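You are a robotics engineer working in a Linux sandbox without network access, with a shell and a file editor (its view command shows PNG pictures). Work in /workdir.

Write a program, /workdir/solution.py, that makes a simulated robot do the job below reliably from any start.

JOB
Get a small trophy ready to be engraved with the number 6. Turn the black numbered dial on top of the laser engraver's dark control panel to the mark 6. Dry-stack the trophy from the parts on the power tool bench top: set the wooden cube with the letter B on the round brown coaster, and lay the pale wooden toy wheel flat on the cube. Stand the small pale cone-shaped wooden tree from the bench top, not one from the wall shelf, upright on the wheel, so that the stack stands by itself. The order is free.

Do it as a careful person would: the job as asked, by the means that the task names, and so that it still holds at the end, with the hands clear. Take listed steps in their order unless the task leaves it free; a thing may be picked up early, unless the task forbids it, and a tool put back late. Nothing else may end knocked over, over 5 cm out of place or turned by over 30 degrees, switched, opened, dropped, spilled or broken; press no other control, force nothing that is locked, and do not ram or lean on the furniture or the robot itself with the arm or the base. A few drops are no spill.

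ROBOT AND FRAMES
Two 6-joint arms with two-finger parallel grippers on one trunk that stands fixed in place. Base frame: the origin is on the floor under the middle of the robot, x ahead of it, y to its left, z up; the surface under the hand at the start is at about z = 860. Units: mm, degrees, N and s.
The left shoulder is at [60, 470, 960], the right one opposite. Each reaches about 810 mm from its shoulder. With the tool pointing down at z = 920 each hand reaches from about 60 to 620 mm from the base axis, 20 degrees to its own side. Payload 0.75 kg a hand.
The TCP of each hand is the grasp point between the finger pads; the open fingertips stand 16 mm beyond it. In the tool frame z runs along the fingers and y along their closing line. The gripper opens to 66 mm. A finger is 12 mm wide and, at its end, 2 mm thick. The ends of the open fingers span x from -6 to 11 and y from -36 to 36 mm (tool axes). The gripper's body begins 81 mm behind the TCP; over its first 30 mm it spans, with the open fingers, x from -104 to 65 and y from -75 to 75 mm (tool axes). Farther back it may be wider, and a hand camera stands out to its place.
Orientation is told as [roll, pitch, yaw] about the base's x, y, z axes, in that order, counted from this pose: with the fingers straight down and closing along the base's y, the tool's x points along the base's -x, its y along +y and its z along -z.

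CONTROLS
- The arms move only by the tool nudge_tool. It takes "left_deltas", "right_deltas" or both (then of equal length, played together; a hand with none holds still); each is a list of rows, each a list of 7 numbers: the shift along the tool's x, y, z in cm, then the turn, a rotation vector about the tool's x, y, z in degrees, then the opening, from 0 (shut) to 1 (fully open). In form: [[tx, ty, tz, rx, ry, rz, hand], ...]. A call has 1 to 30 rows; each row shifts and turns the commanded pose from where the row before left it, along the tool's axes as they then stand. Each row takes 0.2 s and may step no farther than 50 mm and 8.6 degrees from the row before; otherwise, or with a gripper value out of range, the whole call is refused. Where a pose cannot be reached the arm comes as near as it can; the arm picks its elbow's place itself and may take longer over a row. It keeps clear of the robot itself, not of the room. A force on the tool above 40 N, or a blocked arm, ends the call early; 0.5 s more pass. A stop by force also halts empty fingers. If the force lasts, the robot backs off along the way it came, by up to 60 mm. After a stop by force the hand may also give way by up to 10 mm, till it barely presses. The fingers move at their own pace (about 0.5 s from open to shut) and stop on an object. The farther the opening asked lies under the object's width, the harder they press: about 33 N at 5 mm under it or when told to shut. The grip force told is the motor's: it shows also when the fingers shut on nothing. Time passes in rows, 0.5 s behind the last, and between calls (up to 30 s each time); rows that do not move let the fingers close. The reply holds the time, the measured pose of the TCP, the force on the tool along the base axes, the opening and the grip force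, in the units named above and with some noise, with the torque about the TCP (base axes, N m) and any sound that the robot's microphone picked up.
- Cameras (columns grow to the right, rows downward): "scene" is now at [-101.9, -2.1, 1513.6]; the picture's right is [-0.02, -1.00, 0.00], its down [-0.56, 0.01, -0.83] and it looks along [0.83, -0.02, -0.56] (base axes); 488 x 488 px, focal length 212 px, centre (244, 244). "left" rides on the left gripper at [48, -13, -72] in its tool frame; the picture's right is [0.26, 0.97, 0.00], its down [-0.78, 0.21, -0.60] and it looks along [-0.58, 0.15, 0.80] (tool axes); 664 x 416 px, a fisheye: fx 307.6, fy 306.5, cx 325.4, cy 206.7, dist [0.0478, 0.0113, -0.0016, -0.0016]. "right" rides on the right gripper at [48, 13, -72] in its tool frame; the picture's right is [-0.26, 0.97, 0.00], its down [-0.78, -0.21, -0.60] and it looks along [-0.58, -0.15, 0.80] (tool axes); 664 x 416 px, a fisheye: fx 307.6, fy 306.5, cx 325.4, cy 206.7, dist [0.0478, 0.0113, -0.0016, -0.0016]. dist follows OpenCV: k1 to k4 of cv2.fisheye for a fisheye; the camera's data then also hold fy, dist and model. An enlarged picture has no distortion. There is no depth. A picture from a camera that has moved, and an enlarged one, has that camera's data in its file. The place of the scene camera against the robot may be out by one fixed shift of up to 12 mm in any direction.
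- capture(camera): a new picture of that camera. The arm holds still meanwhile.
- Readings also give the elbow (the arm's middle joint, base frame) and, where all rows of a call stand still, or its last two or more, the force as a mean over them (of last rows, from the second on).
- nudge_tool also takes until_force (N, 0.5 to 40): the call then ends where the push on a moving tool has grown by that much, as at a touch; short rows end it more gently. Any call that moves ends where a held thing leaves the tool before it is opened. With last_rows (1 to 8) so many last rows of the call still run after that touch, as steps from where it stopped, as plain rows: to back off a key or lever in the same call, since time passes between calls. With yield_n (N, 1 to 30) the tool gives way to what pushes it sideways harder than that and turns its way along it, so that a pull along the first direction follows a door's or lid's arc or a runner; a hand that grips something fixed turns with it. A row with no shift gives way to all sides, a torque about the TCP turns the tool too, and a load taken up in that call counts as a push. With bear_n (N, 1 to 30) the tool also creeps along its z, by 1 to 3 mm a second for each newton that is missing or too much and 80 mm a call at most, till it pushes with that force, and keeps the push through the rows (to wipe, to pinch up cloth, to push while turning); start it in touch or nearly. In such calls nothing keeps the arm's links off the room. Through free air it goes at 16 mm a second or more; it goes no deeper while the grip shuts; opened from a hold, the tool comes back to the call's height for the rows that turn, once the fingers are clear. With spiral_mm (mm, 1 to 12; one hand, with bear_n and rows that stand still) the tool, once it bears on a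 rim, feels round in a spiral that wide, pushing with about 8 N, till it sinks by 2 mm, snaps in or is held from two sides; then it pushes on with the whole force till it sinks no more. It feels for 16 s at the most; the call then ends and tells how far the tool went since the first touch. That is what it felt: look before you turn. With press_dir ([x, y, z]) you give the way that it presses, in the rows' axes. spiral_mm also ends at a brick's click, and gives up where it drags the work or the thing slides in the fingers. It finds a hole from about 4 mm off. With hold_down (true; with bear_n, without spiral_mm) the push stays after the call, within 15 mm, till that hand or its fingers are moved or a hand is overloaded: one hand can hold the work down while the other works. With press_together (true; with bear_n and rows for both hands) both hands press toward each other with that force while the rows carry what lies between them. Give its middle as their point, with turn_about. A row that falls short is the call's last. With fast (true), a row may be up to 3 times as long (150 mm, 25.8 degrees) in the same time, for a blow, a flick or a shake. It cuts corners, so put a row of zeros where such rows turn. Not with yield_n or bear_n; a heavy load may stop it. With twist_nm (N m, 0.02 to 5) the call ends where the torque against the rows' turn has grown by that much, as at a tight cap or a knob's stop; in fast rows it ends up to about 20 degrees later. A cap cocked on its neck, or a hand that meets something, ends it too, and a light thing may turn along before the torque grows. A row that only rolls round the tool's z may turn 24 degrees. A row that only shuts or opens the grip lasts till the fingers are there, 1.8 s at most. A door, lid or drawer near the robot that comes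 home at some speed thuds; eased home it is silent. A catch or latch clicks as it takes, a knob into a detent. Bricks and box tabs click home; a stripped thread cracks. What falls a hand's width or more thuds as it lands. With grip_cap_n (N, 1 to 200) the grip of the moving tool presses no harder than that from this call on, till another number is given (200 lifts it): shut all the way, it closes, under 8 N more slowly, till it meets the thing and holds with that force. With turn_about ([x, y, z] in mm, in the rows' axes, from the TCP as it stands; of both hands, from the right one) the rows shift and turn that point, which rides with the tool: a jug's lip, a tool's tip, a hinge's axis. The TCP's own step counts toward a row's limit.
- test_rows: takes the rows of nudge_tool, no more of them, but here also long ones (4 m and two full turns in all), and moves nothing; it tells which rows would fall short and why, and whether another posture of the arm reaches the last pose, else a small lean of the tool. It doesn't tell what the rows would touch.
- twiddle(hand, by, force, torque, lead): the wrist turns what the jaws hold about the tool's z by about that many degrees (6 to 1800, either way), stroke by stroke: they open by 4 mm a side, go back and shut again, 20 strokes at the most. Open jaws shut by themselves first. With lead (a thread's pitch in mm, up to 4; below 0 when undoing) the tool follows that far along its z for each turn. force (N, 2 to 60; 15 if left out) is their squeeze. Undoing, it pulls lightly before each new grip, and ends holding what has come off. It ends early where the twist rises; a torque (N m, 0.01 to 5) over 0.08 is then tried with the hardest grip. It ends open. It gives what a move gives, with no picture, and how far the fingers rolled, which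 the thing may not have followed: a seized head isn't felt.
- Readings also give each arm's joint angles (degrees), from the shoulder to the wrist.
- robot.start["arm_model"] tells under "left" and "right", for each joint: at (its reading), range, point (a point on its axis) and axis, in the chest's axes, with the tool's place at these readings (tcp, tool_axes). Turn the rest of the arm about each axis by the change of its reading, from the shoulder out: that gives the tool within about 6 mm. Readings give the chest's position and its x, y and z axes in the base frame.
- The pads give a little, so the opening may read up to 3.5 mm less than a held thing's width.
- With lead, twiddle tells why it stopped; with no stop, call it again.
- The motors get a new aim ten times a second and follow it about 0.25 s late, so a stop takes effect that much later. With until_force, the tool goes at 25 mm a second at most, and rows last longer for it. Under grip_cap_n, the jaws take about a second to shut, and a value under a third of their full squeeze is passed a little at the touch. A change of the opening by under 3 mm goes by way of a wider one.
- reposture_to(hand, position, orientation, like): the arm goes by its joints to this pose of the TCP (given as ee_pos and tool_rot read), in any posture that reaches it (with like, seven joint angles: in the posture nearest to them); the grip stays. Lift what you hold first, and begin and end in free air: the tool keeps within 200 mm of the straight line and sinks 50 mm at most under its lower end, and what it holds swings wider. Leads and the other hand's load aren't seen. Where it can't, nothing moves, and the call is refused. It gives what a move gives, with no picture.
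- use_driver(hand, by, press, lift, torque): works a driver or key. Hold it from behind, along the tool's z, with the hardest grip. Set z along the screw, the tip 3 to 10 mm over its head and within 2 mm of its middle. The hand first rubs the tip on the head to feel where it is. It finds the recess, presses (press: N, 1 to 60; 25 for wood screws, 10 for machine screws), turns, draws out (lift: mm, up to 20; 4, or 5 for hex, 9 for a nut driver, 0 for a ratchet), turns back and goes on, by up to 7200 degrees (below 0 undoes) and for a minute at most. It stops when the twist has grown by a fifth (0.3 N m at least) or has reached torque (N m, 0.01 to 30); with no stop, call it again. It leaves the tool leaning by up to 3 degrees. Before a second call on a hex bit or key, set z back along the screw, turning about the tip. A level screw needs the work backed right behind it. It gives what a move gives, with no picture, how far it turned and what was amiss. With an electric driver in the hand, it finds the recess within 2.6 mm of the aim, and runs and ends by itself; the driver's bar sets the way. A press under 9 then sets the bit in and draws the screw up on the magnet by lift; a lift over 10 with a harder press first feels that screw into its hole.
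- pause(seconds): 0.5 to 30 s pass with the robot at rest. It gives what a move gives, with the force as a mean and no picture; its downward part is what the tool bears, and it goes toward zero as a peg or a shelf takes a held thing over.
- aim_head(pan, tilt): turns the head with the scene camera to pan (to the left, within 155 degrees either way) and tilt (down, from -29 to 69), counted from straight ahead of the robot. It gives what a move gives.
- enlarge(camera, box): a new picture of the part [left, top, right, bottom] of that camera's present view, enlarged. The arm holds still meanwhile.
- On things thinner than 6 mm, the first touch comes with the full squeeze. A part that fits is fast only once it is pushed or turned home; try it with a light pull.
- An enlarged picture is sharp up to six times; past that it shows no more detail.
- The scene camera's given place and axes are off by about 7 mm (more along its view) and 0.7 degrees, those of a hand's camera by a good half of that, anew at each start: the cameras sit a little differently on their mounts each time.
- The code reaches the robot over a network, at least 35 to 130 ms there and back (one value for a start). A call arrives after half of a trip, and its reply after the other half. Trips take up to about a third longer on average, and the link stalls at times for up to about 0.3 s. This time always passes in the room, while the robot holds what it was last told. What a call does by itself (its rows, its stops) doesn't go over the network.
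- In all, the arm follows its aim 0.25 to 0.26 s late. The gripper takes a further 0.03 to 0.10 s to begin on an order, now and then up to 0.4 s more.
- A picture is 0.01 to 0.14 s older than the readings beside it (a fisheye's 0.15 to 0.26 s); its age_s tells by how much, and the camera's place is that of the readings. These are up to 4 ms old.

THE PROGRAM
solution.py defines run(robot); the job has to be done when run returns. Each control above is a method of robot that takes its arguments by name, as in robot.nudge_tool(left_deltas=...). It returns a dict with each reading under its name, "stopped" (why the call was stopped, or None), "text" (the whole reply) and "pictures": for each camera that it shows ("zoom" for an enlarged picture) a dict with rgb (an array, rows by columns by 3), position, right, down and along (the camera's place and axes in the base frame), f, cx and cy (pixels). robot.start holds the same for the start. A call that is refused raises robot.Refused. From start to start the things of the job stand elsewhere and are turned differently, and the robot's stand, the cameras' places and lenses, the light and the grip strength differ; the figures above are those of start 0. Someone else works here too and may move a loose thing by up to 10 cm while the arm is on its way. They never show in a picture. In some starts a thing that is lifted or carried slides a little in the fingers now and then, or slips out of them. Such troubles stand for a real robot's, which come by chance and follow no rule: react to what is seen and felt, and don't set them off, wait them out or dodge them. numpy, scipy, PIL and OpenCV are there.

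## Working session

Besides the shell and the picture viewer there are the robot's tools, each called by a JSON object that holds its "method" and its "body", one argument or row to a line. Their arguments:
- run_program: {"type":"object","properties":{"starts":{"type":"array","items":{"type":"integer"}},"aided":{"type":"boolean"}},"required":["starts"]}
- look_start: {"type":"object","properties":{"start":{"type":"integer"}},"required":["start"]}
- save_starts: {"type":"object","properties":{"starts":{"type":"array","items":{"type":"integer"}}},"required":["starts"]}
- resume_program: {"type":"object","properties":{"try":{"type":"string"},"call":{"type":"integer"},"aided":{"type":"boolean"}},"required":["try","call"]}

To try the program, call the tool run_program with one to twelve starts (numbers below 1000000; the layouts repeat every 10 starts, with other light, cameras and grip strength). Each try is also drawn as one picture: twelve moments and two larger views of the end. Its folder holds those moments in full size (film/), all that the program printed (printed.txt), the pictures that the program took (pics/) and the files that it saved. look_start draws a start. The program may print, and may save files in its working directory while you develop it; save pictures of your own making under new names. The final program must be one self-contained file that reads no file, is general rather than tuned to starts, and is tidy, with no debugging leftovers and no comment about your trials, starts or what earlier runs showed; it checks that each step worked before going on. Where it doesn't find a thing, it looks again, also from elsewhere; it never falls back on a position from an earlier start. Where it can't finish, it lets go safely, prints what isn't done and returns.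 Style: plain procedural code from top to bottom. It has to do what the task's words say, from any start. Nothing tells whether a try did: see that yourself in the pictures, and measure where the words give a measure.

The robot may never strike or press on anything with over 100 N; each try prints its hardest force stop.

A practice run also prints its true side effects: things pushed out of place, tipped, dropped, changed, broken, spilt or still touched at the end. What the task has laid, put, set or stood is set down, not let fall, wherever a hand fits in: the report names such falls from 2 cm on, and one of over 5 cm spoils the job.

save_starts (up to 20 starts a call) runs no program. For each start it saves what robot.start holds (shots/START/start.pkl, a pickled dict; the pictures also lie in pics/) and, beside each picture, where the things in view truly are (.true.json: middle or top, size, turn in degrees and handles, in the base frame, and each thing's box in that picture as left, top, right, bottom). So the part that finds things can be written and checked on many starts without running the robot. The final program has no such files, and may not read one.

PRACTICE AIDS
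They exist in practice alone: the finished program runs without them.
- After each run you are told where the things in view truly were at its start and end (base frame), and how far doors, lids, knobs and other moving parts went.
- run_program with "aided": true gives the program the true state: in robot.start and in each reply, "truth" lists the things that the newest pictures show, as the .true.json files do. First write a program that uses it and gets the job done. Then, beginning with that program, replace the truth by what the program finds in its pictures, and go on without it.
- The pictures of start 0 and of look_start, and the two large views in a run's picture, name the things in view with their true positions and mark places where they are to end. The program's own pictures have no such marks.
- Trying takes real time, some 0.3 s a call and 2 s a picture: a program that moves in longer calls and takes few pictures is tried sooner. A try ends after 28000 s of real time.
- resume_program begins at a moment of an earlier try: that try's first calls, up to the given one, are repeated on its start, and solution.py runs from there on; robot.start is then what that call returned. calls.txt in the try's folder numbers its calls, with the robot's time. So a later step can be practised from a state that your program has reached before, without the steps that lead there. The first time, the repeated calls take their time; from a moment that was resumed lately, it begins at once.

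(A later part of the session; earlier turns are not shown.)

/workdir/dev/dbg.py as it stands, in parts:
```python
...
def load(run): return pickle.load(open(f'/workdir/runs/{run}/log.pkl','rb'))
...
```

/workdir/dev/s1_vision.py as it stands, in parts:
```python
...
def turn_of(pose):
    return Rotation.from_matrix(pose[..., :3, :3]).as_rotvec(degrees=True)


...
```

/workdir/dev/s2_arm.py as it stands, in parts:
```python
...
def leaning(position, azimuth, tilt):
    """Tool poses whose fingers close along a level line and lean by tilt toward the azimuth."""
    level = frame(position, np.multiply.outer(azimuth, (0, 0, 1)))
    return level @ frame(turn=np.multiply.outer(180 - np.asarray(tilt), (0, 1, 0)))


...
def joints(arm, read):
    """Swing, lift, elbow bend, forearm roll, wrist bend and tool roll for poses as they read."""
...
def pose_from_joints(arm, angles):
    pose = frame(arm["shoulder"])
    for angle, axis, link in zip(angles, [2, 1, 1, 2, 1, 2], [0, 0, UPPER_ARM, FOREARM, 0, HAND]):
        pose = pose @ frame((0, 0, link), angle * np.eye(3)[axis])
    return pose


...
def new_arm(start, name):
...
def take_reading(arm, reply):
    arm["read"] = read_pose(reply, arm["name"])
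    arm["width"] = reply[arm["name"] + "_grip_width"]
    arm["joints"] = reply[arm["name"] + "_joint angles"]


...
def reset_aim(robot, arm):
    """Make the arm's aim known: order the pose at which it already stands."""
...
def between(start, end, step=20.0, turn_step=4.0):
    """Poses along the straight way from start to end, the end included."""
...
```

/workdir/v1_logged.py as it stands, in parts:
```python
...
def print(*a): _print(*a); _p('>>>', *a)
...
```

```bash
cd /workdir && cat dev/s4_plan.py dev/s5_job.py
```

```text
# ---------------------------------------------------------------- planning

def backed(pose, distance):
    return pose @ frame((0, 0, -distance))


def lifted(pose, height):
    return shifted(pose, (0, 0, height))


def turned(pose, pivot, angles):
    """The pose turned about the upright line through a pivot."""
    return frame(pivot, np.multiply.outer(angles, (0, 0, 1))) @ shifted(pose, -pivot)


def arm_balls(arm, poses, angles):
    """Middles and radii of spheres that enclose the arm and what it holds, for each true pose."""
    half_width = (OPEN_WIDTH if arm["part"] is None else arm["width"]) / 2
    finger = FINGER_BALLS + (0, half_width, 0, 0)
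    balls = [finger, finger * (1, -1, 1, 1), HAND_BALLS]
    for _, _, bottom, top, length, _, rounding in SOLIDS.get(arm["part"], []):
        rim = circle_edges(1, 0)[:, :3] * (length * 1.3 + rounding - 7)
        middles = place_points(arm["held"], np.vstack([rim + (0, 0, bottom + 7), [(0, 0, top - 7)]]))
        balls.append(np.pad(middles, ((0, 0), (0, 1)), constant_values=7))
    balls = np.vstack(balls)
    swing, lift = np.radians(angles[:, 0]), np.radians(angles[:, 1])
    upper = UPPER_ARM * np.column_stack([np.sin(lift) * np.cos(swing), np.sin(lift) * np.sin(swing), np.cos(lift)])
    elbow, wrist = (arm["shoulder"] + arm["shift"] + upper)[:, None], place_points(poses, [(0, 0, -HAND)])
    forearm = wrist + (elbow - wrist) * np.linspace(0, 1, 9)[:, None]
    middles = np.concatenate([place_points(poses, balls[:, :3]), forearm, elbow - upper[:, None] * 0.2], axis=1)
    return middles, np.concatenate([balls[:, 3], [41, 46, 46, 46, 40, 40, 40, 42, 54, 50]])


def clearance(world, middles, radii, ignore):
    """For each set of spheres, the gap to the nearest thing; negative if one touches it or the bench."""
    ground = world["ground"]
    pixels = project(ground, middles * (1, 1, 0) + (0, 0, BENCH_Z)).clip(0, np.array(ground["gear"].shape[::-1]) - 1)
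    across = ground["gear"][pixels[..., 1].astype(int), pixels[..., 0].astype(int)]
    gap = np.hypot(across, (middles[..., 2] - BENCH_Z - CLUTTER_HEIGHT).clip(0))
    for name, pose in world["poses"].items():
        local = (middles - pose[:3, 3]) @ pose[:3, :3]
        for x, y, bottom, top, length, width, rounding in SOLIDS[name] if name != ignore else []:
            out = (abs(local - (x, y, (bottom + top) / 2)) - (length, width, (top - bottom) / 2)).clip(0)
            gap = np.minimum(gap, np.hypot((np.hypot(out[..., 0], out[..., 1]) - rounding).clip(0), out[..., 2]))
    return (np.where(middles[..., 2] - radii < BENCH_Z, 0, gap) - radii).min(1)


def risk(world, arm, poses, ignore=None, wanted_gap=25.0):
    """How awkward true tool poses are: 0 with room to spare, infinite if out of reach or blocked."""
    shape, poses = poses.shape[:-2], poses.reshape(-1, 4, 4)
    angles = joints(arm, to_read(arm, poses))
    room, risks = joint_room(angles), np.full(len(poses), np.inf)
    able = room > 0
    gap = clearance(world, *arm_balls(arm, poses[able], angles[able]), ignore)
    awkward = (1 - room[able] / 20).clip(0) ** 2 + (angles[able, 3] / 150) ** 2 + (angles[able, 5] / 120) ** 2
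    risks[able] = np.where(gap < 0, np.inf, 3 * (1 - gap / wanted_gap).clip(0) ** 2 + awkward)
    return risks.reshape(shape)


def stand_risk(world, arm, poses, ignore):
    """The risk of tool poses together with that of backing out of them."""
    steps = [poses, backed(poses, 20), backed(poses, 40), backed(poses, LOOK_FROM), lifted(poses, 15)]
    return risk(world, arm, np.stack(steps), ignore).max(0)


def grips(name, tilt, short=0.0):
    """Tool poses in a thing's frame that grip it from each side, so many mm short of its middle."""
    grip = leaning((-short, 0, GRIP_HEIGHT[name] + short * 0.7), 0, tilt) @ frame((-3, 0, -GRIP_DEPTH[name]))
    return turned(grip, np.zeros(3), np.arange(0, 360, 90 if name == "cube" else 7.5))


def best_move(world, arms, name, start, goal):
    """Risk, arm and tool pose of the best grip that takes a part from its pose to a goal."""
    best = (np.inf, None, None)
    tilts = np.arange(20 if name == "tree" else 0, 73, 4)
    for arm, tilt, short in product(arms, tilts, (0, 6, 12) if name == "cube" else (0,)):
        options = grips(name, tilt, short)
        pick_risks = stand_risk(world, arm, start @ options, name)
        if pick_risks.min() < best[0]:
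            places = turned(goal @ options[0], goal[:3, 3], np.arange(0, 360, 7.5))
            total = pick_risks.min() + stand_risk(world, arm, places, name).min()
            total += ((tilt - GRIP_TILT[name]) / 30) ** 2 + (short / 12) ** 2
            best = min(best, (total, arm, start @ options[pick_risks.argmin()]), key=lambda move: move[0])
    return best


def free_spots(world):
    """Poses on the bare bench at which a part could be put down for a while."""
    ground = world["ground"]
    room = cv2.distanceTransform(ground["flat"].astype(np.uint8), cv2.DIST_L2, 3)
    pixels = np.argwhere(room[::45, ::45] > 45)[:, ::-1] * 45
    return frame(on_plane(ground, pixels, BENCH_Z))


def plan_move(world, arms, name, goal):
    """Arm, grip and goal for a part: the stack if one grip gets it there, else a spot on the way."""
    start = world["poses"][name]
    total, arm, pick = best_move(world, arms, name, start, goal)
    if np.isfinite(total):
        return arm, pick, goal
    best = (np.inf, None, None, None)
    for spot in free_spots(world):
        onward = best_move(world, arms, name, spot, goal)[0]
        if onward < best[0]:
            total, arm, pick = best_move(world, arms, name, start, spot)
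            total += onward + np.linalg.norm((spot - start)[:3, 3]) / 300
            best = min(best, (total, arm, pick, spot), key=lambda move: move[0])
    return best[1:]


def plan_stroke(world, arms, angle):
    """Arm, grip and angle of the best stroke that turns the knob by the angle, or by whole marks of it."""
    knob = world["poses"]["knob"]
    best = (np.inf, None, None, None)
    for limit in (3, 2, 1):
        stroke = angle if abs(angle) < (limit + 0.5) * MARK_STEP else np.sign(angle) * limit * MARK_STEP
        for arm in arms:
            for tilt in range(0, 61, 5):
                picks = knob @ grips("knob", tilt)
                arcs = turned(picks[:, None], knob[:3, 3], np.linspace(0, stroke, 7))
                risks = stand_risk(world, arm, arcs, "knob").max(1)
                total = risks.min() + ((tilt - GRIP_TILT["knob"]) / 30) ** 2 + 0.5 * abs(angle - stroke) / MARK_STEP
                best = min(best, (total, arm, picks[risks.argmin()], stroke), key=lambda move: move[0])
    return best[1:]


def lookout(world, arm, pose):
    """A roomy tool pose behind and above the given one, from which the hand camera sees the ground."""
    azimuth, tilt = lean_of(pose)
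    choices = np.array(list(product([-50, 0, 50, 100, 150], [-50, 0, 50], [90, 130, 170])), float)
    places = pose[:3, 3] + choices * (-1, 1, 1) @ frame(turn=(0, 0, azimuth))[:3, :3].T
    poses = np.concatenate([leaning(places, azimuth, lean) for lean in np.clip([tilt - 20, tilt], 0, [30, 45])])
    detours = np.linalg.norm((poses - backed(pose, 110))[:, :3, 3], axis=1)
    return poses[np.argmin(risk(world, arm, poses, wanted_gap=60) + detours / 100)]


def plan_way(world, arm, end):
    """Poses along a clear way from where the tool is to the end, low if it carries a part."""
    start = tool_pose(arm)
    random = np.random.default_rng(0)
    best, least, best_detour = None, np.inf, np.zeros((2, 4))
    for attempt in range(160):
        detour = random.normal(size=(2, 4)) * random.choice([20, 50, 110]) * (attempt > 0)
        detour = best_detour + detour / 3 if attempt % 2 and best is not None else detour
        corners = [backed(shifted(pose, by[:3]), abs(by[3]) / 2) for pose, by in zip([start, end], detour)]
        way = np.vstack([between(one, other) for one, other in zip([start, *corners], [*corners, end])])
        risks = risk(world, arm, way, arm["part"], 25 if arm["part"] else 50)
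        risks[0] = min(risks[0], 10)
        height = (way[:, 2, 3] - BENCH_Z) / 100 if arm["part"] else 0
        cost = np.sum(risks + height + 0.3)
        if cost < least:
            best, least, best_detour = way, cost, detour
    return best


# ---------------------------------------------------------------- the steps of the job

def travel(robot, world, arm, end):
    way = plan_way(world, arm, end)
    if way is None:
        print(f"The {arm['name']} arm has no clear way.")
    return way is not None and follow(robot, arm, way)


def go_straight(robot, arm, end, step=10.0):
    return follow(robot, arm, between(tool_pose(arm), end, step))


def see_again(view, world, name, reach):
    """Renew a thing's pose from a hand's picture, and tell whether it is still there."""
    shape = "panel" if name == "knob" else name
    pose, score = fit(view, shape, world["poses"][name], [reach, reach, reach / 2, 0, 0, 8 * (name == "cube")])
    if name == "knob":
        pose, score = fit(view, shape, pose, [4, 4, 4, 3, 3, 3])
    if score < GOOD_FIT[shape] * 0.8:
        print(f"The {name} is not where it was seen.")
        return False
    world["poses"][name] = pose
    return True


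def take_hold(robot, world, arm, name, pick):
    """Close in on a thing, looking at it on the way, and grip it."""
    grip = np.linalg.inv(world["poses"][name]) @ pick
    if not travel(robot, world, arm, lookout(world, arm, pick)):
        return False
    hand_view(robot, world, arm)
    if not travel(robot, world, arm, backed(pick, LOOK_FROM)):
        return False
    for reach, distance in [(18, 24), (5, 0)]:
        if not see_again(hand_view(robot, world, arm), world, name, reach):
            return False
        pick = world["poses"][name] @ grip
        if joint_room(joints(arm, to_read(arm, pick))) < -1:
            print(f"The {name} is out of reach with this grip.")
            return False
        if not (go_straight(robot, arm, backed(pick, distance), 6) and settle(robot, arm, backed(pick, distance))):
            return False
    set_opening(robot, arm, 0, 8)
    if not GRIP_WIDTH[name][0] < arm["width"] < GRIP_WIDTH[name][1]:
        print(f"The fingers missed the {name}.")
        return False
    return True


def turn_dial(robot, world, arms):
    """One stroke of the knob toward the wanted mark. Gives the arm that was used."""
    arm, pick, stroke = plan_stroke(world, arms, (world["mark"] - WANTED_MARK) * MARK_STEP)
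    if arm is not None and take_hold(robot, world, arm, "knob", pick):
        knob = world["poses"]["knob"]
        angles = np.linspace(0, stroke, int(abs(stroke) / 3) + 2)[1:]
        follow(robot, arm, knob @ frame(turn=np.outer(angles, (0, 0, 1))) @ np.linalg.inv(knob) @ tool_pose(arm), True)
    return arm


def is_holding(arm):
    return arm["part"] is not None and GRIP_WIDTH[arm["part"]][0] < arm["width"] < GRIP_WIDTH[arm["part"]][1]


def see_load(view, arm):
    """Renew how the part sits in the fingers, since it may have slid."""
    name, tool = arm["part"], tool_pose(arm)
    for spread in ([4, 4, 4, 4, 4, 4 * (name == "cube")], [12, 12, 18, 20, 20, 10 * (name == "cube")]):
        pose, score = fit(view, name, tool @ arm["held"], spread)
        if score > GOOD_FIT[name]:
            arm["held"] = np.linalg.inv(tool) @ pose
            return


def plan_place(world, arm, goal):
    """The goal turned about its upright so that it suits the arm, and the risk of that."""
    goals = turned(goal, goal[:3, 3], np.arange(0, 360, 5))
    risks = stand_risk(world, dict(arm, part=None), goals @ np.linalg.inv(arm["held"]), arm["part"])
    return goals[risks.argmin()], risks.min()


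def see_support(robot, world, arm, support, goal):
    """Look past the held part at what it is to stand on. Gives the goal as seen, or None if that has gone."""
    place = goal @ np.linalg.inv(arm["held"])
    poses = np.stack([lifted(offset(place, (0, side, -back, 0, 0, 0)), 10)
                      for side, back in product((-70, 70), (25, 45))])
    if not travel(robot, world, arm, poses[risk(world, arm, poses, arm["part"]).argmin()]):
        return None
    view = hand_view(robot, world, arm)
    see_load(view, arm)
    past = dict(view, hidden=view["hidden"] | view["load"])
    past.pop("fields")
    if not see_again(past, world, support, 12):
        return None
    goal = goal.copy()
    goal[:3, 3] = world["poses"][support][:3, 3] + (0, 0, HEIGHT[support])
    return goal


def set_down(robot, world, arm, goal):
    """Lower the held part onto the goal until that bears it, and let go."""
    if not travel(robot, world, arm, lifted(goal @ np.linalg.inv(arm["held"]), 18)):
        return False
    see_load(hand_view(robot, world, arm), arm)
    place = goal @ np.linalg.inv(arm["held"])
    if not (go_straight(robot, arm, lifted(place, 7), 4) and settle(robot, arm, lifted(place, 7), 1.5)):
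        return False
    for depth in (5, 9, 13):
        if not follow(robot, arm, between(lifted(place, 7 if depth == 5 else 4 - depth), lifted(place, -depth), 2), True):
            return False
        if tool_pose(arm)[2, 3] > place[2, 3] - depth + 3.5:
            let_go(robot, arm)
            return True
    print(f"Nothing bears the {arm['part']}.")
    go_straight(robot, arm, lifted(place, 18))
    return False


def let_go(robot, arm):
    arm["part"] = None
    set_opening(robot, arm, OPEN_WIDTH)


def stack_part(robot, world, arms):
    """Take the next part to the stack, or nearer to it. Gives the arm that was used."""
    support, name = STACK[world["level"]:world["level"] + 2]
    top = frame(world["poses"][support][:3, 3] + (0, 0, HEIGHT[support]))
    arm, pick, goal = plan_move(world, arms, name, top)
    if arm is None:
        print(f"No grip takes the {name} to the stack.")
        return None
    if not take_hold(robot, world, arm, name, pick):
        return arm
    origin, onto_stack = world["poses"].pop(name), goal is top
    arm["part"], arm["held"] = name, np.linalg.inv(tool_pose(arm)) @ origin
    go_straight(robot, arm, lifted(tool_pose(arm), 18), 5)
    for _ in range(2):
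        if not is_holding(arm):
            break
        seen = plan_place(world, arm, goal)[0]
        if onto_stack:
            seen = see_support(robot, world, arm, support, seen)
        if seen is not None and set_down(robot, world, arm, seen):
            world["poses"][name] = seen
            world["level"] += onto_stack
    if is_holding(arm) and set_down(robot, world, arm, origin):
        world["poses"][name] = origin
    return arm


def withdraw(robot, world, arm):
    """Open the hand, back out the way it points and go home."""
    let_go(robot, arm)
    ways = [between(tool_pose(arm), backed(tool_pose(arm), distance), 8) for distance in (LOOK_FROM, 30)]
    for way in ways:
        if joint_room(joints(arm, to_read(arm, way[-1]))) > 0:
            follow(robot, arm, way)
            break
    return travel(robot, world, arm, to_true(arm, arm["home"]))


def left_to_do(world):
    todo = [f"stack the {name}" for name in STACK[world["level"] + 1:]]
    return todo if abs(world["mark"] - WANTED_MARK) < 0.25 else [f"turn the dial to {WANTED_MARK}"] + todo


def run(robot):
    arms = [new_arm(robot.start, name) for name in ("left", "right")]
    for arm in arms:
        calibrate_camera(arm, robot.start["pictures"][arm["name"]])
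        reset_aim(robot, arm)
    world = {"level": 0, "mark": np.inf}
    for rounds_left in range(14, -1, -1):
        for pan in (0, 30, -30):
            missing = survey(robot, world, pan)
            if missing is None:
                break
            print(f"The {missing} was not found with the head turned to {pan}.")
        todo = left_to_do(world)
        if missing or not todo or not rounds_left:
            break
        arm = turn_dial(robot, world, arms) if "dial" in todo[0] else stack_part(robot, world, arms)
        if arm is None:
            break
        withdraw(robot, world, arm)
    print("Not done: " + ", ".join(todo) + "." if todo else "The dial is set and the trophy stands.")
```

```bash
cd /workdir && cat > /tmp/a.py <<'E'
import pickle,numpy as np
np.set_printoptions(precision=2,suppress=True,linewidth=170)
for s in (21,22,23):
    D=pickle.load(open(f'runs/008_start{s}/lag.pkl','rb'))
    print('START',s)
    prev=None
    for n,t,q,r,F,st in D:
        if t=='come': print(' ',n,q.round(0))
        if t in('wait',) and not st: prev=r; continue
        print('   %-8s'%t,'lag',(r-q)[1:5],'moved',(r-prev)[1:5] if prev is not None else '', '%.0f'%np.linalg.norm(F),'STOP' if st else '')
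        prev=r
    if s==21: continue
E
python3 /tmp/a.py | awk '/START 22/{f=1} !f' 
```

```text
START 21
  left [ -2. -10.  78.  -2. 106.  -2.]
   come     lag [1.16 0.42 0.34 0.36] moved  4 
   up       lag [ 0.02 -0.19 -0.14  0.02] moved [2.86 3.38 3.52 3.65] 2 
   up.3     lag [ 0.01 -0.2  -0.08  0.02] moved [0.27 0.24 0.36 0.27] 3 
   down0.6  lag [0.66 0.33 0.15 0.46] moved [ 0.05 -0.07 -0.37 -0.16] 5 
   down1.2  lag [1.3  0.36 0.05 0.53] moved [ 0.04 -0.58 -0.71 -0.54] 6 
   down1.8  lag [1.52 0.37 0.07 0.51] moved [-0.38 -0.59 -0.57 -0.62] 4 
   down2.4  lag [1.42 0.56 0.1  0.42] moved [-0.69 -0.41 -0.57 -0.69] 7 
   down     lag [1.34 0.51 0.11 0.5 ] moved [-1.98 -1.95 -1.89 -1.82] 6 
   jump+.3  lag [-0.15 -0.18 -0.2  -0.02] moved [0.14 0.32 0.18 0.25] 4 
   jump-.3  lag [1.26 0.61 0.05 0.26] moved [-0.38 -0.2  -0.37 -0.54] 4 
   relax    lag [0.57 0.19 0.02 0.13] moved [-0.11  0.04  0.01 -0.13] 2 
   jump+1.5 lag [-0.04 -0.33 -0.25  0.17] moved [1.45 1.37 1.33 1.65] 4 
   jump-1.5 lag [1.15 0.61 0.04 0.33] moved [-1.69 -1.39 -1.57 -1.67] 5 
  left [-43.  52.  -2.  29.  99. -45.]
   come     lag [-2.75  6.62 -0.52 -2.22] moved [ 58.86 -73.92  31.08 -10.08] 11 
   up       lag [-1.17  3.82 -0.57 -1.4 ] moved [5.57 1.2  3.95 4.82] 5 
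   up.3     lag [-1.42  4.07 -0.8  -1.64] moved [ 0.64 -0.76  0.19  0.58] 13 
   down0.6  lag [ 0.17  3.56 -0.27 -1.91] moved [ 0.99 -1.11 -0.07 -0.87] 7 
   down1.2  lag [ 1.53  2.38 -0.15 -0.79] moved [ 0.76 -1.77 -0.49  0.52] 7 
   down1.8  lag [ 0.54  4.51 -0.21 -1.67] moved [-1.6   1.52 -0.65 -1.48] 7 
   down2.4  lag [ 1.22  2.94  0.02 -1.  ] moved [ 0.09 -2.17 -0.37  0.07] 7 
   down     lag [-1.06  7.39 -0.25 -2.95] moved [-4.18  2.55 -2.18 -3.84] 16 
   jump+.3  lag [-0.66  1.88 -0.54 -0.82] moved [ 1.06 -1.89  0.56  1.13] 3 
   jump-.3  lag [-1.2   7.52 -0.   -2.96] moved [-0.45 -0.18 -0.05 -0.32] 8 
   relax    lag [ 0.78  2.4  -0.51 -0.75] moved [ 2.01 -3.33  0.01  1.55] 4 
   jump+1.5 lag [-3.97  9.78 -0.67 -3.85] moved [-1.06  7.21  1.63 -0.71] 14 
   jump-1.5 lag [-1.21  7.99 -0.1  -3.3 ] moved [-1.66 -0.9  -1.35 -1.85] 17 
  right [42.  2. 87. -2. 65. -3.]
   come     lag [ 0.05 -0.16  0.04  0.56] moved [-48.79  80.88 -31.35 -30.29] 7 
   up       lag [-0.12 -0.01  0.04 -0.2 ] moved [3.83 4.16 4.   3.24] 5 
   up.3     lag [ 0.05 -0.19 -0.28  0.08] moved [ 0.42  0.08 -0.01  0.48] 7 
   down0.6  lag [0.63 0.45 0.04 0.49] moved [-0.02  0.05 -0.29 -0.19] 8 
   down1.2  lag [1.27 0.65 0.18 0.37] moved [ 0.04 -0.4  -0.45 -0.71] 9 
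   down1.8  lag [1.77 0.86 0.13 0.17] moved [-0.09 -0.39 -0.65 -0.8 ] 6 
   down2.4  lag [1.78 0.86 0.22 0.36] moved [-0.59 -0.6  -0.5  -0.41] 8 
   down     lag [ 1.91  0.87 -0.07  0.38] moved [-1.78 -1.89 -2.19 -1.88] 8 
   jump+.3  lag [ 0.07 -0.07  0.18 -0.  ] moved [0.32 0.42 0.76 0.22] 5 
   jump-.3  lag [1.71 1.15 0.01 0.06] moved [-0.5  -0.02 -0.22 -0.62] 9 
   relax    lag [ 0.94  0.28 -0.08  0.14] moved [-0.04 -0.06  0.09 -0.09] 7 
   jump+1.5 lag [-0.    0.07 -0.25 -0.11] moved [1.44 1.77 1.53 1.31] 6 
   jump-1.5 lag [ 1.51  1.37  0.25 -0.03] moved [-1.9  -1.   -1.19 -1.91] 7 
  right [45. 60. -2. -1. 91. -4.]
   come     lag [-3.94  9.18  0.13 -4.42] moved [ 53.29 -82.14  -0.07  22.21] 4 
   up       lag [-1.14  4.53 -0.08 -2.16] moved [ 6.8  -0.65  3.79  6.26] 11 
   up.3     lag [ 0.07  1.57 -0.34 -0.33] moved [ 1.65 -3.17  0.05  2.4 ] 17 
   down0.6  lag [ 0.67  1.26 -0.01 -0.33] moved [ 0.   -0.91 -0.27 -0.6 ] 6 
   down1.2  lag [ 0.33  2.5   0.04 -0.6 ] moved [-0.94  0.63 -0.55 -0.87] 10 
   down1.8  lag [ 0.21  1.78 -0.03 -0.27] moved [-0.72 -1.32 -0.67 -0.27] 9 
   down2.4  lag [0.82 0.1  0.09 0.48] moved [ 0.01 -2.28 -0.49  0.15] 6 
   down     lag [-1.43  8.03  0.04 -3.98] moved [-4.15  6.03 -1.94 -6.35] 20 
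   jump+.3  lag [-1.22  6.05 -0.4  -2.88] moved [-0.99  4.78  0.24 -2.24] 11 
   jump-.3  lag [ 0.69  1.69  0.22 -0.37] moved [ 1.82 -6.65 -0.12  3.3 ] 14 
   relax    lag [-1.27  5.96 -0.13 -2.82] moved [-0.59  1.16  0.02 -0.67] 5 
   jump+1.5 lag [ 1.   -0.22 -0.18  0.27] moved [ 2.43 -0.29  1.66  2.1 ] 16 
   jump-1.5 lag [-1.21  6.67  0.19 -2.93] moved [-1.28 -2.87 -1.36 -0.46] 7 
  right [ 45.  56.  20.   6.  48. -13.]
   come     lag [ 0.52  0.64 -0.31  0.1 ] moved [ -3.42  18.71   6.41 -40.64] 12 
   up       lag [-0.27  1.42 -0.14 -0.79] moved [3.2  4.78 4.17 3.11] 9 
   up.3     lag [-0.37  1.77 -0.47 -1.  ] moved [ 0.12  0.45  0.01 -0.01] 11 
   down0.6  lag [0.7  0.89 0.14 0.29] moved [ 0.47 -1.48  0.01  0.69] 33 
   down1.2  lag [ 1.29  1.38 -0.11  0.14] moved [-0.   -0.11 -0.85 -0.75] 7 
   down1.8  lag [2.05 1.2  0.1  0.05] moved [ 0.16 -0.78 -0.38 -0.69] 17 
   down2.4  lag [2.7  0.99 0.14 0.15] moved [ 0.05 -0.81 -0.56 -0.51] 13 
   down     lag [ 2.83  1.46 -0.19  0.1 ] moved [-1.77 -1.43 -2.23 -1.94] 7 
   jump+.3  lag [ 0.22  1.43  0.16 -0.41] moved [ 0.89 -0.04  0.93  0.89] 32 
   jump-.3  lag [ 2.77  1.44  0.41 -0.05] moved [-0.36 -0.32  0.3  -0.46] 17 
   relax    lag [ 1.13  1.35 -0.52 -0.21] moved [-0.1  -0.26 -0.19  0.23] 17 
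   jump+1.5 lag [ 0.1   1.14 -0.03 -0.64] moved [1.98 0.87 1.95 1.86] 11 
   jump-1.5 lag [ 3.24  0.49 -0.03  0.64] moved [-1.09 -2.47 -1.34 -0.96] 7 
```

```bash
cd /workdir && cat lg.sh; sh lg.sh 007_start21 | grep -v 'fit head' | cut -c1-190 | head -90
```

```text
# compact view of a run's log: lg.sh RUN [grep -v pattern]
sed -E "s/\('(dial|block|aster|wheel| tree)', /(/g; s/\.0([],)])/\1/g; s/ +/ /g; s/\[ /[/g; s/, /,/g; s/ True / /; s/ at \[/ @[/" /workdir/runs/$1/log.txt
[12 3s] SURVEY None 3.1 0 (90) ([309,55,880],0) ([458,-7,867],0) ([350,-50,867],0) ([380,-170,911],0)
[13 24s] go l 19 [514.2 198.8 1167.9] [15. 35.] miss [-0.8 1.3 -3.6] F [-17.2,16.6,-15.2]
[14 24s] look False [0. 0. 0.] [0. 0. 0.] w 66.0 (90) ([309,55,880],0) ([458,-7,867],0) ([350,-50,867],0) ([380,-170,911],0) ([780,176,1470],0) ([779,77,1461],0)
[15 26s] go l 5 [542. 154.5 1127.1] [15. 35.] miss [-0.7 -0.3 -1.9] F [-11.4,12.4,-8.5]
[16 26s] look False [0. 0. 0.] [0. 0. 0.] w 66.0 (90) ([309,55,880],0) ([458,-7,867],0) ([350,-50,867],0) ([380,-170,911],0)
[16 26s] fit hand panel 0.21 [-11.5 5.6 15.9] [0. 0. 0.] @[566.9 169.7 1065.9]
[16 26s] fit hand panel 0.50 [-0.2 -1.3 3. ] [-2.9 -5.2 2.4] @[566.7 168.4 1069. ]
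[17 29s] go l 3 [546.1 165.7 1115. ] [17. 39.] miss [1.3 -0.5 -4.3] F [20.1,-20.5,10]
[18 30s] go l 1 [546.1 165.7 1115. ] [17. 39.] miss [-0.3 0.7 -3. ] F [18.8,-18.3,9]
[19 31s] go l 1 [546.1 165.7 1115. ] [17. 39.] miss [1.3 -1.3 -2.7] F [-19.4,16.5,-11.8]
[20 32s] go l 1 [546.1 165.7 1115. ] [17. 39.] miss [-1. -0.3 0.3] F [22.1,-19.2,10.6]
[21 33s] go l 1 [546.1 165.7 1115. ] [17. 39.] miss [-0.4 -0.8 -1. ] F [4.1,-5.5,7.4]
[22 34s] go l 1 [546.1 165.7 1115. ] [17. 39.] miss [0.5 -0.6 0.9] F [-18,16.1,-10.6]
[23 34s] look False [0. 0. 0.] [0. 0. 0.] w 66.0 (90) ([309,55,880],0) ([458,-7,867],0) ([350,-50,867],0) ([380,-170,911],0) ([780,176,1470],0)
[23 34s] fit hand panel 0.15 [0.8 1.9 -0.5] [0. -0. 0.] @[567.5 170.3 1068.5]
[23 34s] fit hand panel 0.23 [-1.2 -0.4 0.3] [-0.4 2.3 -1.7] @[566.3 169.9 1068.8]
[23 34s] >>> The knob is not where it was seen.
[24 36s] grip 66.0 66.0 [546.8 165.2 1116.1] F [-15.6,13.8,-9.7]
[25 38s] go l 8 [509.2 157.7 1162.3] [17. 40.] miss [0.4 0.3 -0.4] F [1.4,-1.3,-7.1]
[26 43s] go l 21 [300.4 470.8 1158.1] [0. -0.] miss [-5. 1.1 6.7] F [11,-0.1,10.1]
[36 44s] SURVEY None 3.1 0 (90) ([309,55,880],0) ([458,-7,867],0) ([350,-50,867],0) ([380,-170,911],0)
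[37 64s] go l 20 [514.3 198.8 1167.9] [15. 35.] miss [0.8 -0. 1.1] F [-14.4,14.2,-12.4]
[38 64s] look False [0. 0. 0.] [0. 0. 0.] w 66.0 (90) ([309,55,880],0) ([458,-7,867],0) ([350,-50,867],0) ([380,-170,911],0) ([780,176,1470],0) ([779,77,1461],0)
[39 66s] go l 5 [542.2 154.5 1127.1] [15. 35.] miss [-0.8 0.1 -1.4] F [-12.3,12.2,-7.3]
[40 66s] look False [0. 0. 0.] [0. 0. 0.] w 66.0 (90) ([309,55,880],0) ([458,-7,867],0) ([350,-50,867],0) ([380,-170,911],0)
[40 66s] fit hand panel 0.22 [-12.1 5.4 16.4] [0. 0. -0.] @[566.5 169.6 1066.4]
[40 66s] fit hand panel 0.44 [0.3 -0.7 1.6] [-2.3 -3.1 2.6] @[566.8 168.8 1068. ]
[41 68s] go l 3 [548. 165.6 1114.8] [17. 37.] miss [3.2 -2. -11.3] F [23,-21,10.7]
[42 70s] go l 2 [548. 165.6 1114.8] [17. 37.] miss [0. -0.5 -3.9] F [17.6,-16.7,6.2]
[43 71s] go l 1 [548. 165.6 1114.8] [17. 37.] miss [-1.2 0.8 9.7] F [1.8,-1.4,-7.7]
[44 72s] go l 2 [548. 165.6 1114.8] [17. 37.] miss [2.1 -0.3 -12.4] F [-17.3,15.6,-11]
[45 73s] go l 3 [548. 165.6 1114.8] [17. 37.] miss [0.3 -0.9 -0.3] F [2.7,-0.9,-7.9]
[46 73s] look False [0. 0. 0.] [0. 0. 0.] w 66.0 (90) ([309,55,880],0) ([458,-7,867],0) ([350,-50,867],0) ([380,-170,911],0) ([780,176,1470],0)
[46 73s] fit hand panel 0.18 [0.5 1.8 0.2] [-0. -0. 0.] @[567.2 170.6 1068.2]
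[46 73s] fit hand panel 0.23 [-0.2 -0.2 0.6] [-0.5 0.8 -1.1] @[567. 170.4 1068.8]
[46 73s] >>> The knob is not where it was seen.
[47 75s] grip 66.0 66.0 [548.1 164.7 1115.8] F [4.9,-2.6,-5.2]
[48 78s] go l 8 [512.7 156.4 1163.5] [17. 37.] miss [-0.9 -0.8 0.3] F [-13,15.7,-12.3]
[49 83s] go l 21 [300.4 470.8 1158.1] [0. -0.] miss [-4.7 0.7 10.4] F [10.2,1.2,9.7]
[59 84s] SURVEY None 3.1 0 (90) ([309,55,880],0) ([458,-7,867],0) ([350,-50,867],0) ([380,-170,911],0)
[60 104s] go l 19 [513.9 198.7 1167.9] [15. 35.] miss [-0.9 0.7 -0.3] F [-16.6,16.1,-15.2]
[61 104s] look False [0. 0. 0.] [0. 0. 0.] w 66.0 (90) ([309,55,880],0) ([458,-7,867],0) ([350,-50,867],0) ([380,-170,911],0) ([780,176,1470],0) ([779,77,1461],0)
[62 106s] go l 5 [541.7 154.4 1127.1] [15. 35.] miss [-0.8 0.6 -3.6] F [-12.9,14.1,-8.4]
[63 106s] look False [0. 0. 0.] [0. 0. 0.] w 66.0 (90) ([309,55,880],0) ([458,-7,867],0) ([350,-50,867],0) ([380,-170,911],0)
[63 106s] fit hand panel 0.23 [-12.8 5.5 15.9] [0. 0. 0.] @[565.4 169.5 1065.9]
[63 106s] fit hand panel 0.50 [0.3 -1.1 3. ] [-3.6 -4.7 1.3] @[565.7 168.4 1068.9]
[64 108s] go l 3 [545.4 166.6 1115.1] [16. 39.] miss [2.4 -3. -12.7] F [20.6,-20.1,9.6]
[65 110s] go l 3 [545.4 166.6 1115.1] [16. 39.] miss [-2.5 2.3 10.9] F [-0.3,-0.5,-8.4]
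[66 111s] go l 2 [545.4 166.6 1115.1] [16. 39.] miss [3. -2. -19.4] F [2,-2,6.3]
[67 112s] go l 4 [545.4 166.6 1115.1] [16. 39.] miss [2.7 -1.5 -0.9] F [2.9,-0.9,-7.1]
[68 113s] go l 1 [545.4 166.6 1115.1] [16. 39.] miss [-0.2 1.3 0.7] F [19.9,-15.4,7.4]
[69 114s] go l 1 [545.4 166.6 1115.1] [16. 39.] miss [-1. 0.7 -0.4] F [20.2,-18.2,10.1]
[70 114s] look False [0. 0. 0.] [0. 0. 0.] w 66.0 (90) ([309,55,880],0) ([458,-7,867],0) ([350,-50,867],0) ([380,-170,911],0) ([780,176,1470],0)
[70 114s] fit hand panel 0.18 [0.7 1.8 -0.2] [-0. -0. 0.] @[566.4 170.2 1068.7]
[70 114s] fit hand panel 0.23 [-1.5 -0.2 0.8] [-1.3 1.7 -0.5] @[564.9 170. 1069.4]
[70 114s] >>> The knob is not where it was seen.
[71 117s] grip 66.0 66.0 [544.1 167.3 1114.8] F [18.5,-16.2,9.5]
[72 119s] go l 8 [507. 160.8 1161.5] [16. 39.] miss [-0.2 -0.8 -1.8] F [2.9,-0.4,-7.5]
[73 124s] go l 21 [300.4 470.8 1158.1] [0. -0.] miss [-4.2 0.4 6.6] F [10.5,1.5,11]
[83 125s] SURVEY None 3.1 0 (90) ([309,55,880],0) ([458,-7,867],0) ([350,-50,867],0) ([380,-170,911],0)
[84 146s] go l 19 [513.9 198.7 1167.9] [15. 35.] miss [-0.6 0.1 0.9] F [-17.1,15.1,-15.4]
[85 146s] look False [0. 0. 0.] [0. 0. 0.] w 66.0 (90) ([309,55,880],0) ([458,-7,867],0) ([350,-50,867],0) ([380,-170,911],0) ([780,176,1470],0) ([779,77,1461],0)
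[86 148s] go l 5 [541.7 154.4 1127.1] [15. 35.] miss [-0.6 1.9 -3.2] F [-16.4,15.4,-10.8]
[87 148s] look False [0. 0. 0.] [0. 0. 0.] w 66.0 (90) ([309,55,880],0) ([458,-7,867],0) ([350,-50,867],0) ([380,-170,911],0) ([780,176,1470],0) ([779,77,1461],0)
[87 148s] fit hand panel 0.25 [-13.7 7.4 10.7] [0. 0. -0.] @[564.5 171.4 1060.7]
[87 148s] fit hand panel 0.50 [-0.4 -1. 2.3] [-2.8 -4. 1. ] @[564.1 170.4 1063. ]
[88 151s] go l 4 [544.4 168.1 1109.5] [16. 38.] miss [1. -2.8 -15.5] F [19.9,-19.6,8.8]
[89 152s] go l 3 [544.4 168.1 1109.5] [16. 38.] miss [2.2 -2. 11.5] F [0.8,-2.1,-7.8]
[90 153s] go l 2 [544.4 168.1 1109.5] [16. 38.] miss [-5.1 6.6 0.4] F [17.9,-15.8,8.3]
[91 154s] go l 2 [544.4 168.1 1109.5] [16. 38.] miss [4. -2.7 -28.5] F [-16.5,14.5,-7.8]
[92 156s] go l 5 [544.4 168.1 1109.5] [16. 38.] miss [0.4 -2.1 -1.7] F [0.6,1.3,-7.5]
[93 157s] go l 1 [544.4 168.1 1109.5] [16. 38.] miss [0.1 -1.7 0.7] F [15.7,-14,3.9]
[94 157s] look False [0. 0. 0.] [0. 0. 0.] w 66.0 (90) ([309,55,880],0) ([458,-7,867],0) ([350,-50,867],0) ([380,-170,911],0) ([780,176,1470],0)
[94 157s] fit hand panel 0.42 [-2.7 -0.1 -5.9] [0. 0. 0.] @[561.4 170.3 1057.1]
[94 157s] fit hand panel 0.49 [-0.3 0. 0.2] [1.1 0.7 0.3] @[561.1 170.3 1057.2]
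[95 160s] go l 5 [556.3 170.3 1084.9] [16. 38.] miss [-0.2 -0.3 1.5] F [3.1,-4.2,6.6]
[96 161s] go l 1 [556.3 170.3 1084.9] [16. 38.] miss [-0.5 0. -0.4] F [-4.5,3.4,-0.1]
[97 163s] grip 0 31.6 [555.8 171.2 1082.9] F [-8.5,6.9,-0.2]
[99 170s] go l 30 T [559.5 174.9 1083. ] [-70. 37.] miss [-0.1 4.1 -1.9] F [-16.5,7.2,-0.3]
[100 172s] grip 66.0 65.8 [560. 177.8 1081.9] F [-10.1,4.8,-3.2]
[101 174s] go l 8 [545.9 211.1 1129.8] [-71. 37.] miss [-0.6 1.3 -0.1] F [5.3,-2.8,-4.6]
[102 180s] go l 23 [300.4 470.8 1158.1] [0. -0.] miss [0. 1.3 3.5] F [-8.1,-1.8,-10.4]
[112 181s] SURVEY None 5.95 0 (179.8) ([309,55,880],0) ([458,-7,867],0) ([350,-50,867],0) ([380,-170,911],0)
[113 203s] go r 26 [302.4 -6.4 983.8] [64. 4.] miss [-0.3 -1.7 -3.7] F [-11.1,-23.3,-7.5]
[114 203s] look [12.2 -7.5 -2.1] [1.4 -1.1 2.2] w 66.0 (179.8) ([309,55,880],0) ([458,-7,867],0) ([350,-50,867],0) ([380,-170,911],0)
[115 206s] go r 7 [313.6 16.6 948.6] [64. 24.] miss [-0.5 -2. -2.2] F [2.2,4.2,6.3]
[116 206s] look [14.5 -6.4 0.6] [0.8 -1.4 1.8] w 66.0 (179.8) ([309,55,880],0) ([458,-7,867],0) ([350,-50,867],0) ([380,-170,911],0)
[116 206s] fit hand cube 0.65 [1.1 1.1 -1.4] [0. 0. -0.3] @[327.9 45.2 858.6]
[117 209s] go r 7 [320.9 30.9 914.3] [64. 24.] miss [1.1 2. 3. ] F [-6.2,-12.1,1]
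[118 210s] go r 1 [320.9 30.9 914.3] [64. 24.] miss [-0.6 -0.9 -0.6] F [2.3,3.3,4.1]
```

```bash
cd /workdir && python3 /tmp/a.py | awk '/START 22/{f=1} f' | grep -v -E 'down0.6|down1.2|down1.8|up.3' | awk '/^  (left|right)/{skip=($0 ~ / -2\. +29|60\. -2/)} !skip' | cut -c1-110
```

```text
START 22
  left [ -2. -10.  78.  -2. 106.  -2.]
   come     lag [1.01 0.4  0.22 0.63] moved  5 
   up       lag [ 0.1  -0.49 -0.04  0.04] moved [3.08 3.12 3.74 3.4 ] 5 
   down2.4  lag [ 1.82 -0.08 -0.08  0.87] moved [-0.33 -1.1  -0.76 -0.06] 6 
   down     lag [1.24 0.59 0.34 0.52] moved [-2.48 -1.23 -1.48 -2.25] 6 
   jump+.3  lag [-0.28 -0.24 -0.11  0.05] moved [0.02 0.43 0.18 0.45] 4 
   jump-.3  lag [1.08 0.62 0.02 0.63] moved [-0.46 -0.26 -0.61 -0.19] 6 
   relax    lag [ 0.57  0.1  -0.04  0.17] moved [-0.05 -0.01 -0.22 -0.04] 7 
   jump+1.5 lag [-0.63  0.4  -0.12 -0.28] moved [0.87 2.27 1.36 1.32] 5 
   jump-1.5 lag [1.15 0.59 0.   0.76] moved [-1.58 -1.5  -1.83 -1.26] 6 
  right [42.  2. 87. -2. 65. -3.]
   come     lag [-0.16  0.18  0.1   0.52] moved [-47.57  84.81 -30.7  -30.12] 7 
   up       lag [-0.03  0.11 -0.2  -0.01] moved [4.14 3.92 3.7  3.46] 4 
   down2.4  lag [1.96 0.52 0.11 0.51] moved [-0.27 -0.71 -0.69 -0.43] 5 
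   down     lag [1.88 0.63 0.17 0.35] moved [-1.98 -1.8  -1.84 -2.06] 5 
   jump+.3  lag [-0.36  0.87 -0.11 -0.43] moved [-0.01  1.11  0.46 -0.07] 4 
   jump-.3  lag [ 1.48  0.95  0.5  -0.2 ] moved [-0.7   0.02  0.03 -0.85] 9 
   relax    lag [ 0.89  0.61  0.01 -0.3 ] moved [-0.02  0.27  0.05 -0.45] 4 
   jump+1.5 lag [-0.38  0.36 -0.3   0.1 ] moved [1.17 1.81 1.47 1.66] 5 
   jump-1.5 lag [1.47 0.99 0.1  0.17] moved [-1.91 -1.14 -1.57 -1.67] 6 
  right [ 45.  56.  20.   6.  48. -13.]
   come     lag [  5.86 -10.82  -0.77   8.03] moved [  0.4    9.56   5.73 -34.98] 15 
   up       lag [  8.26 -15.41  -1.45  10.48] moved [ 6.39 -0.59  3.32  6.44] 24 
   down2.4  lag [  8.56 -11.82  -0.53   8.76] moved [-1.16  0.14 -0.39 -0.91] 22 
   down     lag [ 7.72 -9.89 -0.22  7.11] moved [-2.74  0.02 -1.59 -3.55] 29 
   jump+.3  lag [  7.87 -15.93  -0.77  10.99] moved [ 0.64 -1.06  0.6   1.16] 3 
   jump-.3  lag [ 7.07 -8.77  0.02  6.62] moved [-0.95  0.83 -0.06 -0.79] 28 
   relax    lag [  7.68 -12.36  -0.66   8.64] moved [ 0.06 -0.13 -0.02  0.03] 16 
   jump+1.5 lag [  8.33 -16.78  -1.39  11.59] moved [ 2.3  -0.71  1.18  2.97] 10 
   jump-1.5 lag [ 6.6  -7.81 -0.58  5.99] moved [-2.62  0.58 -1.87 -2.62] 26 
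START 23
  left [ -2. -10.  78.  -2. 106.  -2.]
   come     lag [1.18 0.61 0.32 0.46] moved  7 
   up       lag [-0.35  0.07 -0.36 -0.26] moved [2.46 3.45 3.33 3.28] 5 
   down2.4  lag [1.46 0.51 0.31 0.63] moved [-0.72 -0.7  -0.49 -0.47] 7 
   down     lag [1.48 0.46 0.29 0.62] moved [-1.88 -1.95 -1.92 -1.91] 7 
   jump+.3  lag [-0.28 -0.15 -0.21 -0.22] moved [0.19 0.29 0.18 0.14] 6 
   jump-.3  lag [1.21 0.7  0.32 0.13] moved [-0.57 -0.05 -0.27 -0.79] 5 
   relax    lag [ 0.62  0.16 -0.11  0.21] moved [-0.04 -0.   -0.21 -0.07] 4 
   jump+1.5 lag [ 0.06 -0.43 -0.21 -0.05] moved [1.72 1.21 1.38 1.51] 6 
   jump-1.5 lag [ 1.53  0.34 -0.01  0.54] moved [-1.45 -1.62 -1.8  -1.59] 6 
  right [42.  2. 87. -2. 65. -3.]
   come     lag [ 0.07 -0.12  0.06  0.3 ] moved [-50.24  84.34 -30.95 -31.87] 8 
   up       lag [-0.11  0.1  -0.34 -0.12] moved [3.82 4.22 3.61 3.57] 5 
   down2.4  lag [1.86 0.68 0.26 0.67] moved [-0.4  -0.8  -0.59 -0.21] 8 
   down     lag [1.65 0.79 0.1  0.42] moved [-2.11 -1.79 -2.05 -2.15] 5 
   jump+.3  lag [-0.3   0.34  0.03 -0.23] moved [0.12 0.56 0.57 0.38] 7 
   jump-.3  lag [ 1.49  1.16 -0.35  0.16] moved [-0.46  0.07 -0.76 -0.55] 7 
   relax    lag [0.78 0.35 0.03 0.03] moved [ 0.01 -0.09  0.1  -0.02] 8 
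   jump+1.5 lag [-0.19  0.14 -0.21  0.03] moved [1.42 1.56 1.53 1.84] 5 
   jump-1.5 lag [1.71 0.94 0.07 0.31] moved [-1.43 -1.35 -1.53 -1.61] 7 
  right [ 45.  56.  20.   6.  48. -13.]
   come     lag [ 2.14 -0.45  0.15  0.74] moved [  0.09  15.45   6.6  -39.59] 34 
   up       lag [-2.42 -2.08 -1.45 -0.77] moved [-0.56  2.37  2.4   2.48] 3 STOP
   down2.4  lag [-0.46 -0.61 -1.44 -1.19] moved [-0.18  0.19 -0.5  -1.02] 2 STOP
   down     lag [ 0.95  0.85 -1.25 -1.31] moved [-0.49 -0.44 -1.71 -2.01] 7 
   jump+.3  lag [-0.26 -2.73 -1.8  -0.24] moved [2.44 1.01 0.49 0.25] 13 
   jump-.3  lag [ 1.26 -1.33 -1.34 -0.68] moved [ 0.01 -2.48 -0.39  0.33] 20 
   relax    lag [-0.55 -1.66 -1.55 -0.52] moved [ 0.17 -0.36  0.07  0.23] 28 
   jump+1.5 lag [ 0.41 -3.27 -1.43  0.32] moved [4.31 1.68 2.06 2.  ] 27 
   jump-1.5 lag [ 1.37  0.27 -1.26 -1.24] moved [-1.08 -2.08 -1.51 -1.43] 7 
```

```bash
cd /workdir && cat > dev/e6.py <<'E'

def run(robot):
    D=[]
    for name,poses in [('right',[leaning([340,-200,1060],45,20),leaning([470,-60,1020],50,30)]),('left',[leaning([530,170,1140],15,38)])]:
        arm=new_arm(robot.start,name); reset_aim(robot,arm)
        def to(q,n,tag,wait=1):
            q0=joints(arm,arm['aim']); rows=[]
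            for k in range(1,n+1):
                for aim in between(arm['aim'],pose_from_joints(arm,q0+(q-q0)*k/n),48,8.4):
                    st=np.linalg.inv(arm['aim'])@aim; rows.append([*st[:3,3]/10,*turn_of(st),1]); arm['aim']=aim
            rows+=[[0]*6+[1]]*wait
            for f in range(0,len(rows),30): r=robot.nudge_tool(**{name+'_deltas':np.array(rows[f:f+30],float).tolist()})
            take_reading(arm,r); D.append((name,tag,q.copy(),joints(arm,arm['read']),r[name+'_wrist_force'],r['stopped'],r[name+'_joint angles'],r['text'],r['clock']))
            if r['stopped']: reset_aim(robot,arm)
        for P in poses:
            q=joints(arm,P); to(q-3,25,'come'); to(q,6,'up')
            for k in range(1,9): to(q+.3*k,1,'up')
            for k in range(4): to(q+2.4,1,'still')
            to(q-1,6,'down')
            for k in range(1,7): to(q-1-.3*k,1,'down')
            for k in range(4): to(q+2,1,'fastup'); to(q-2,1,'fastdown')
            for k in range(4): to(q+2,8,'slowup'); to(q-2,8,'slowdown')
    import pickle; pickle.dump(D,open('lag.pkl','wb'))
E
cd dev; cat s0_head.py s1_vision.py s2_arm.py e6.py > ../solution.py; python3 - <<'E'
import sys; sys.path.insert(0,'/workdir')
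import pickle, solution as S, numpy as np
st=pickle.load(open('/workdir/shots/0/start.pkl','rb'))
for n,P in [('right',S.leaning([340,-200,1060],45,20)),('right',S.leaning([470,-60,1020],50,30)),('left',S.leaning([530,170,1140],15,38))]:
    print(S.joints(S.new_arm(st,n),P).round(0))
E
```

```text
[44.  4. 89.  0. 67. -1.]
[44. 36. 56.  4. 58. -7.]
[-43.  42.  27.  32.  89. -52.]
```

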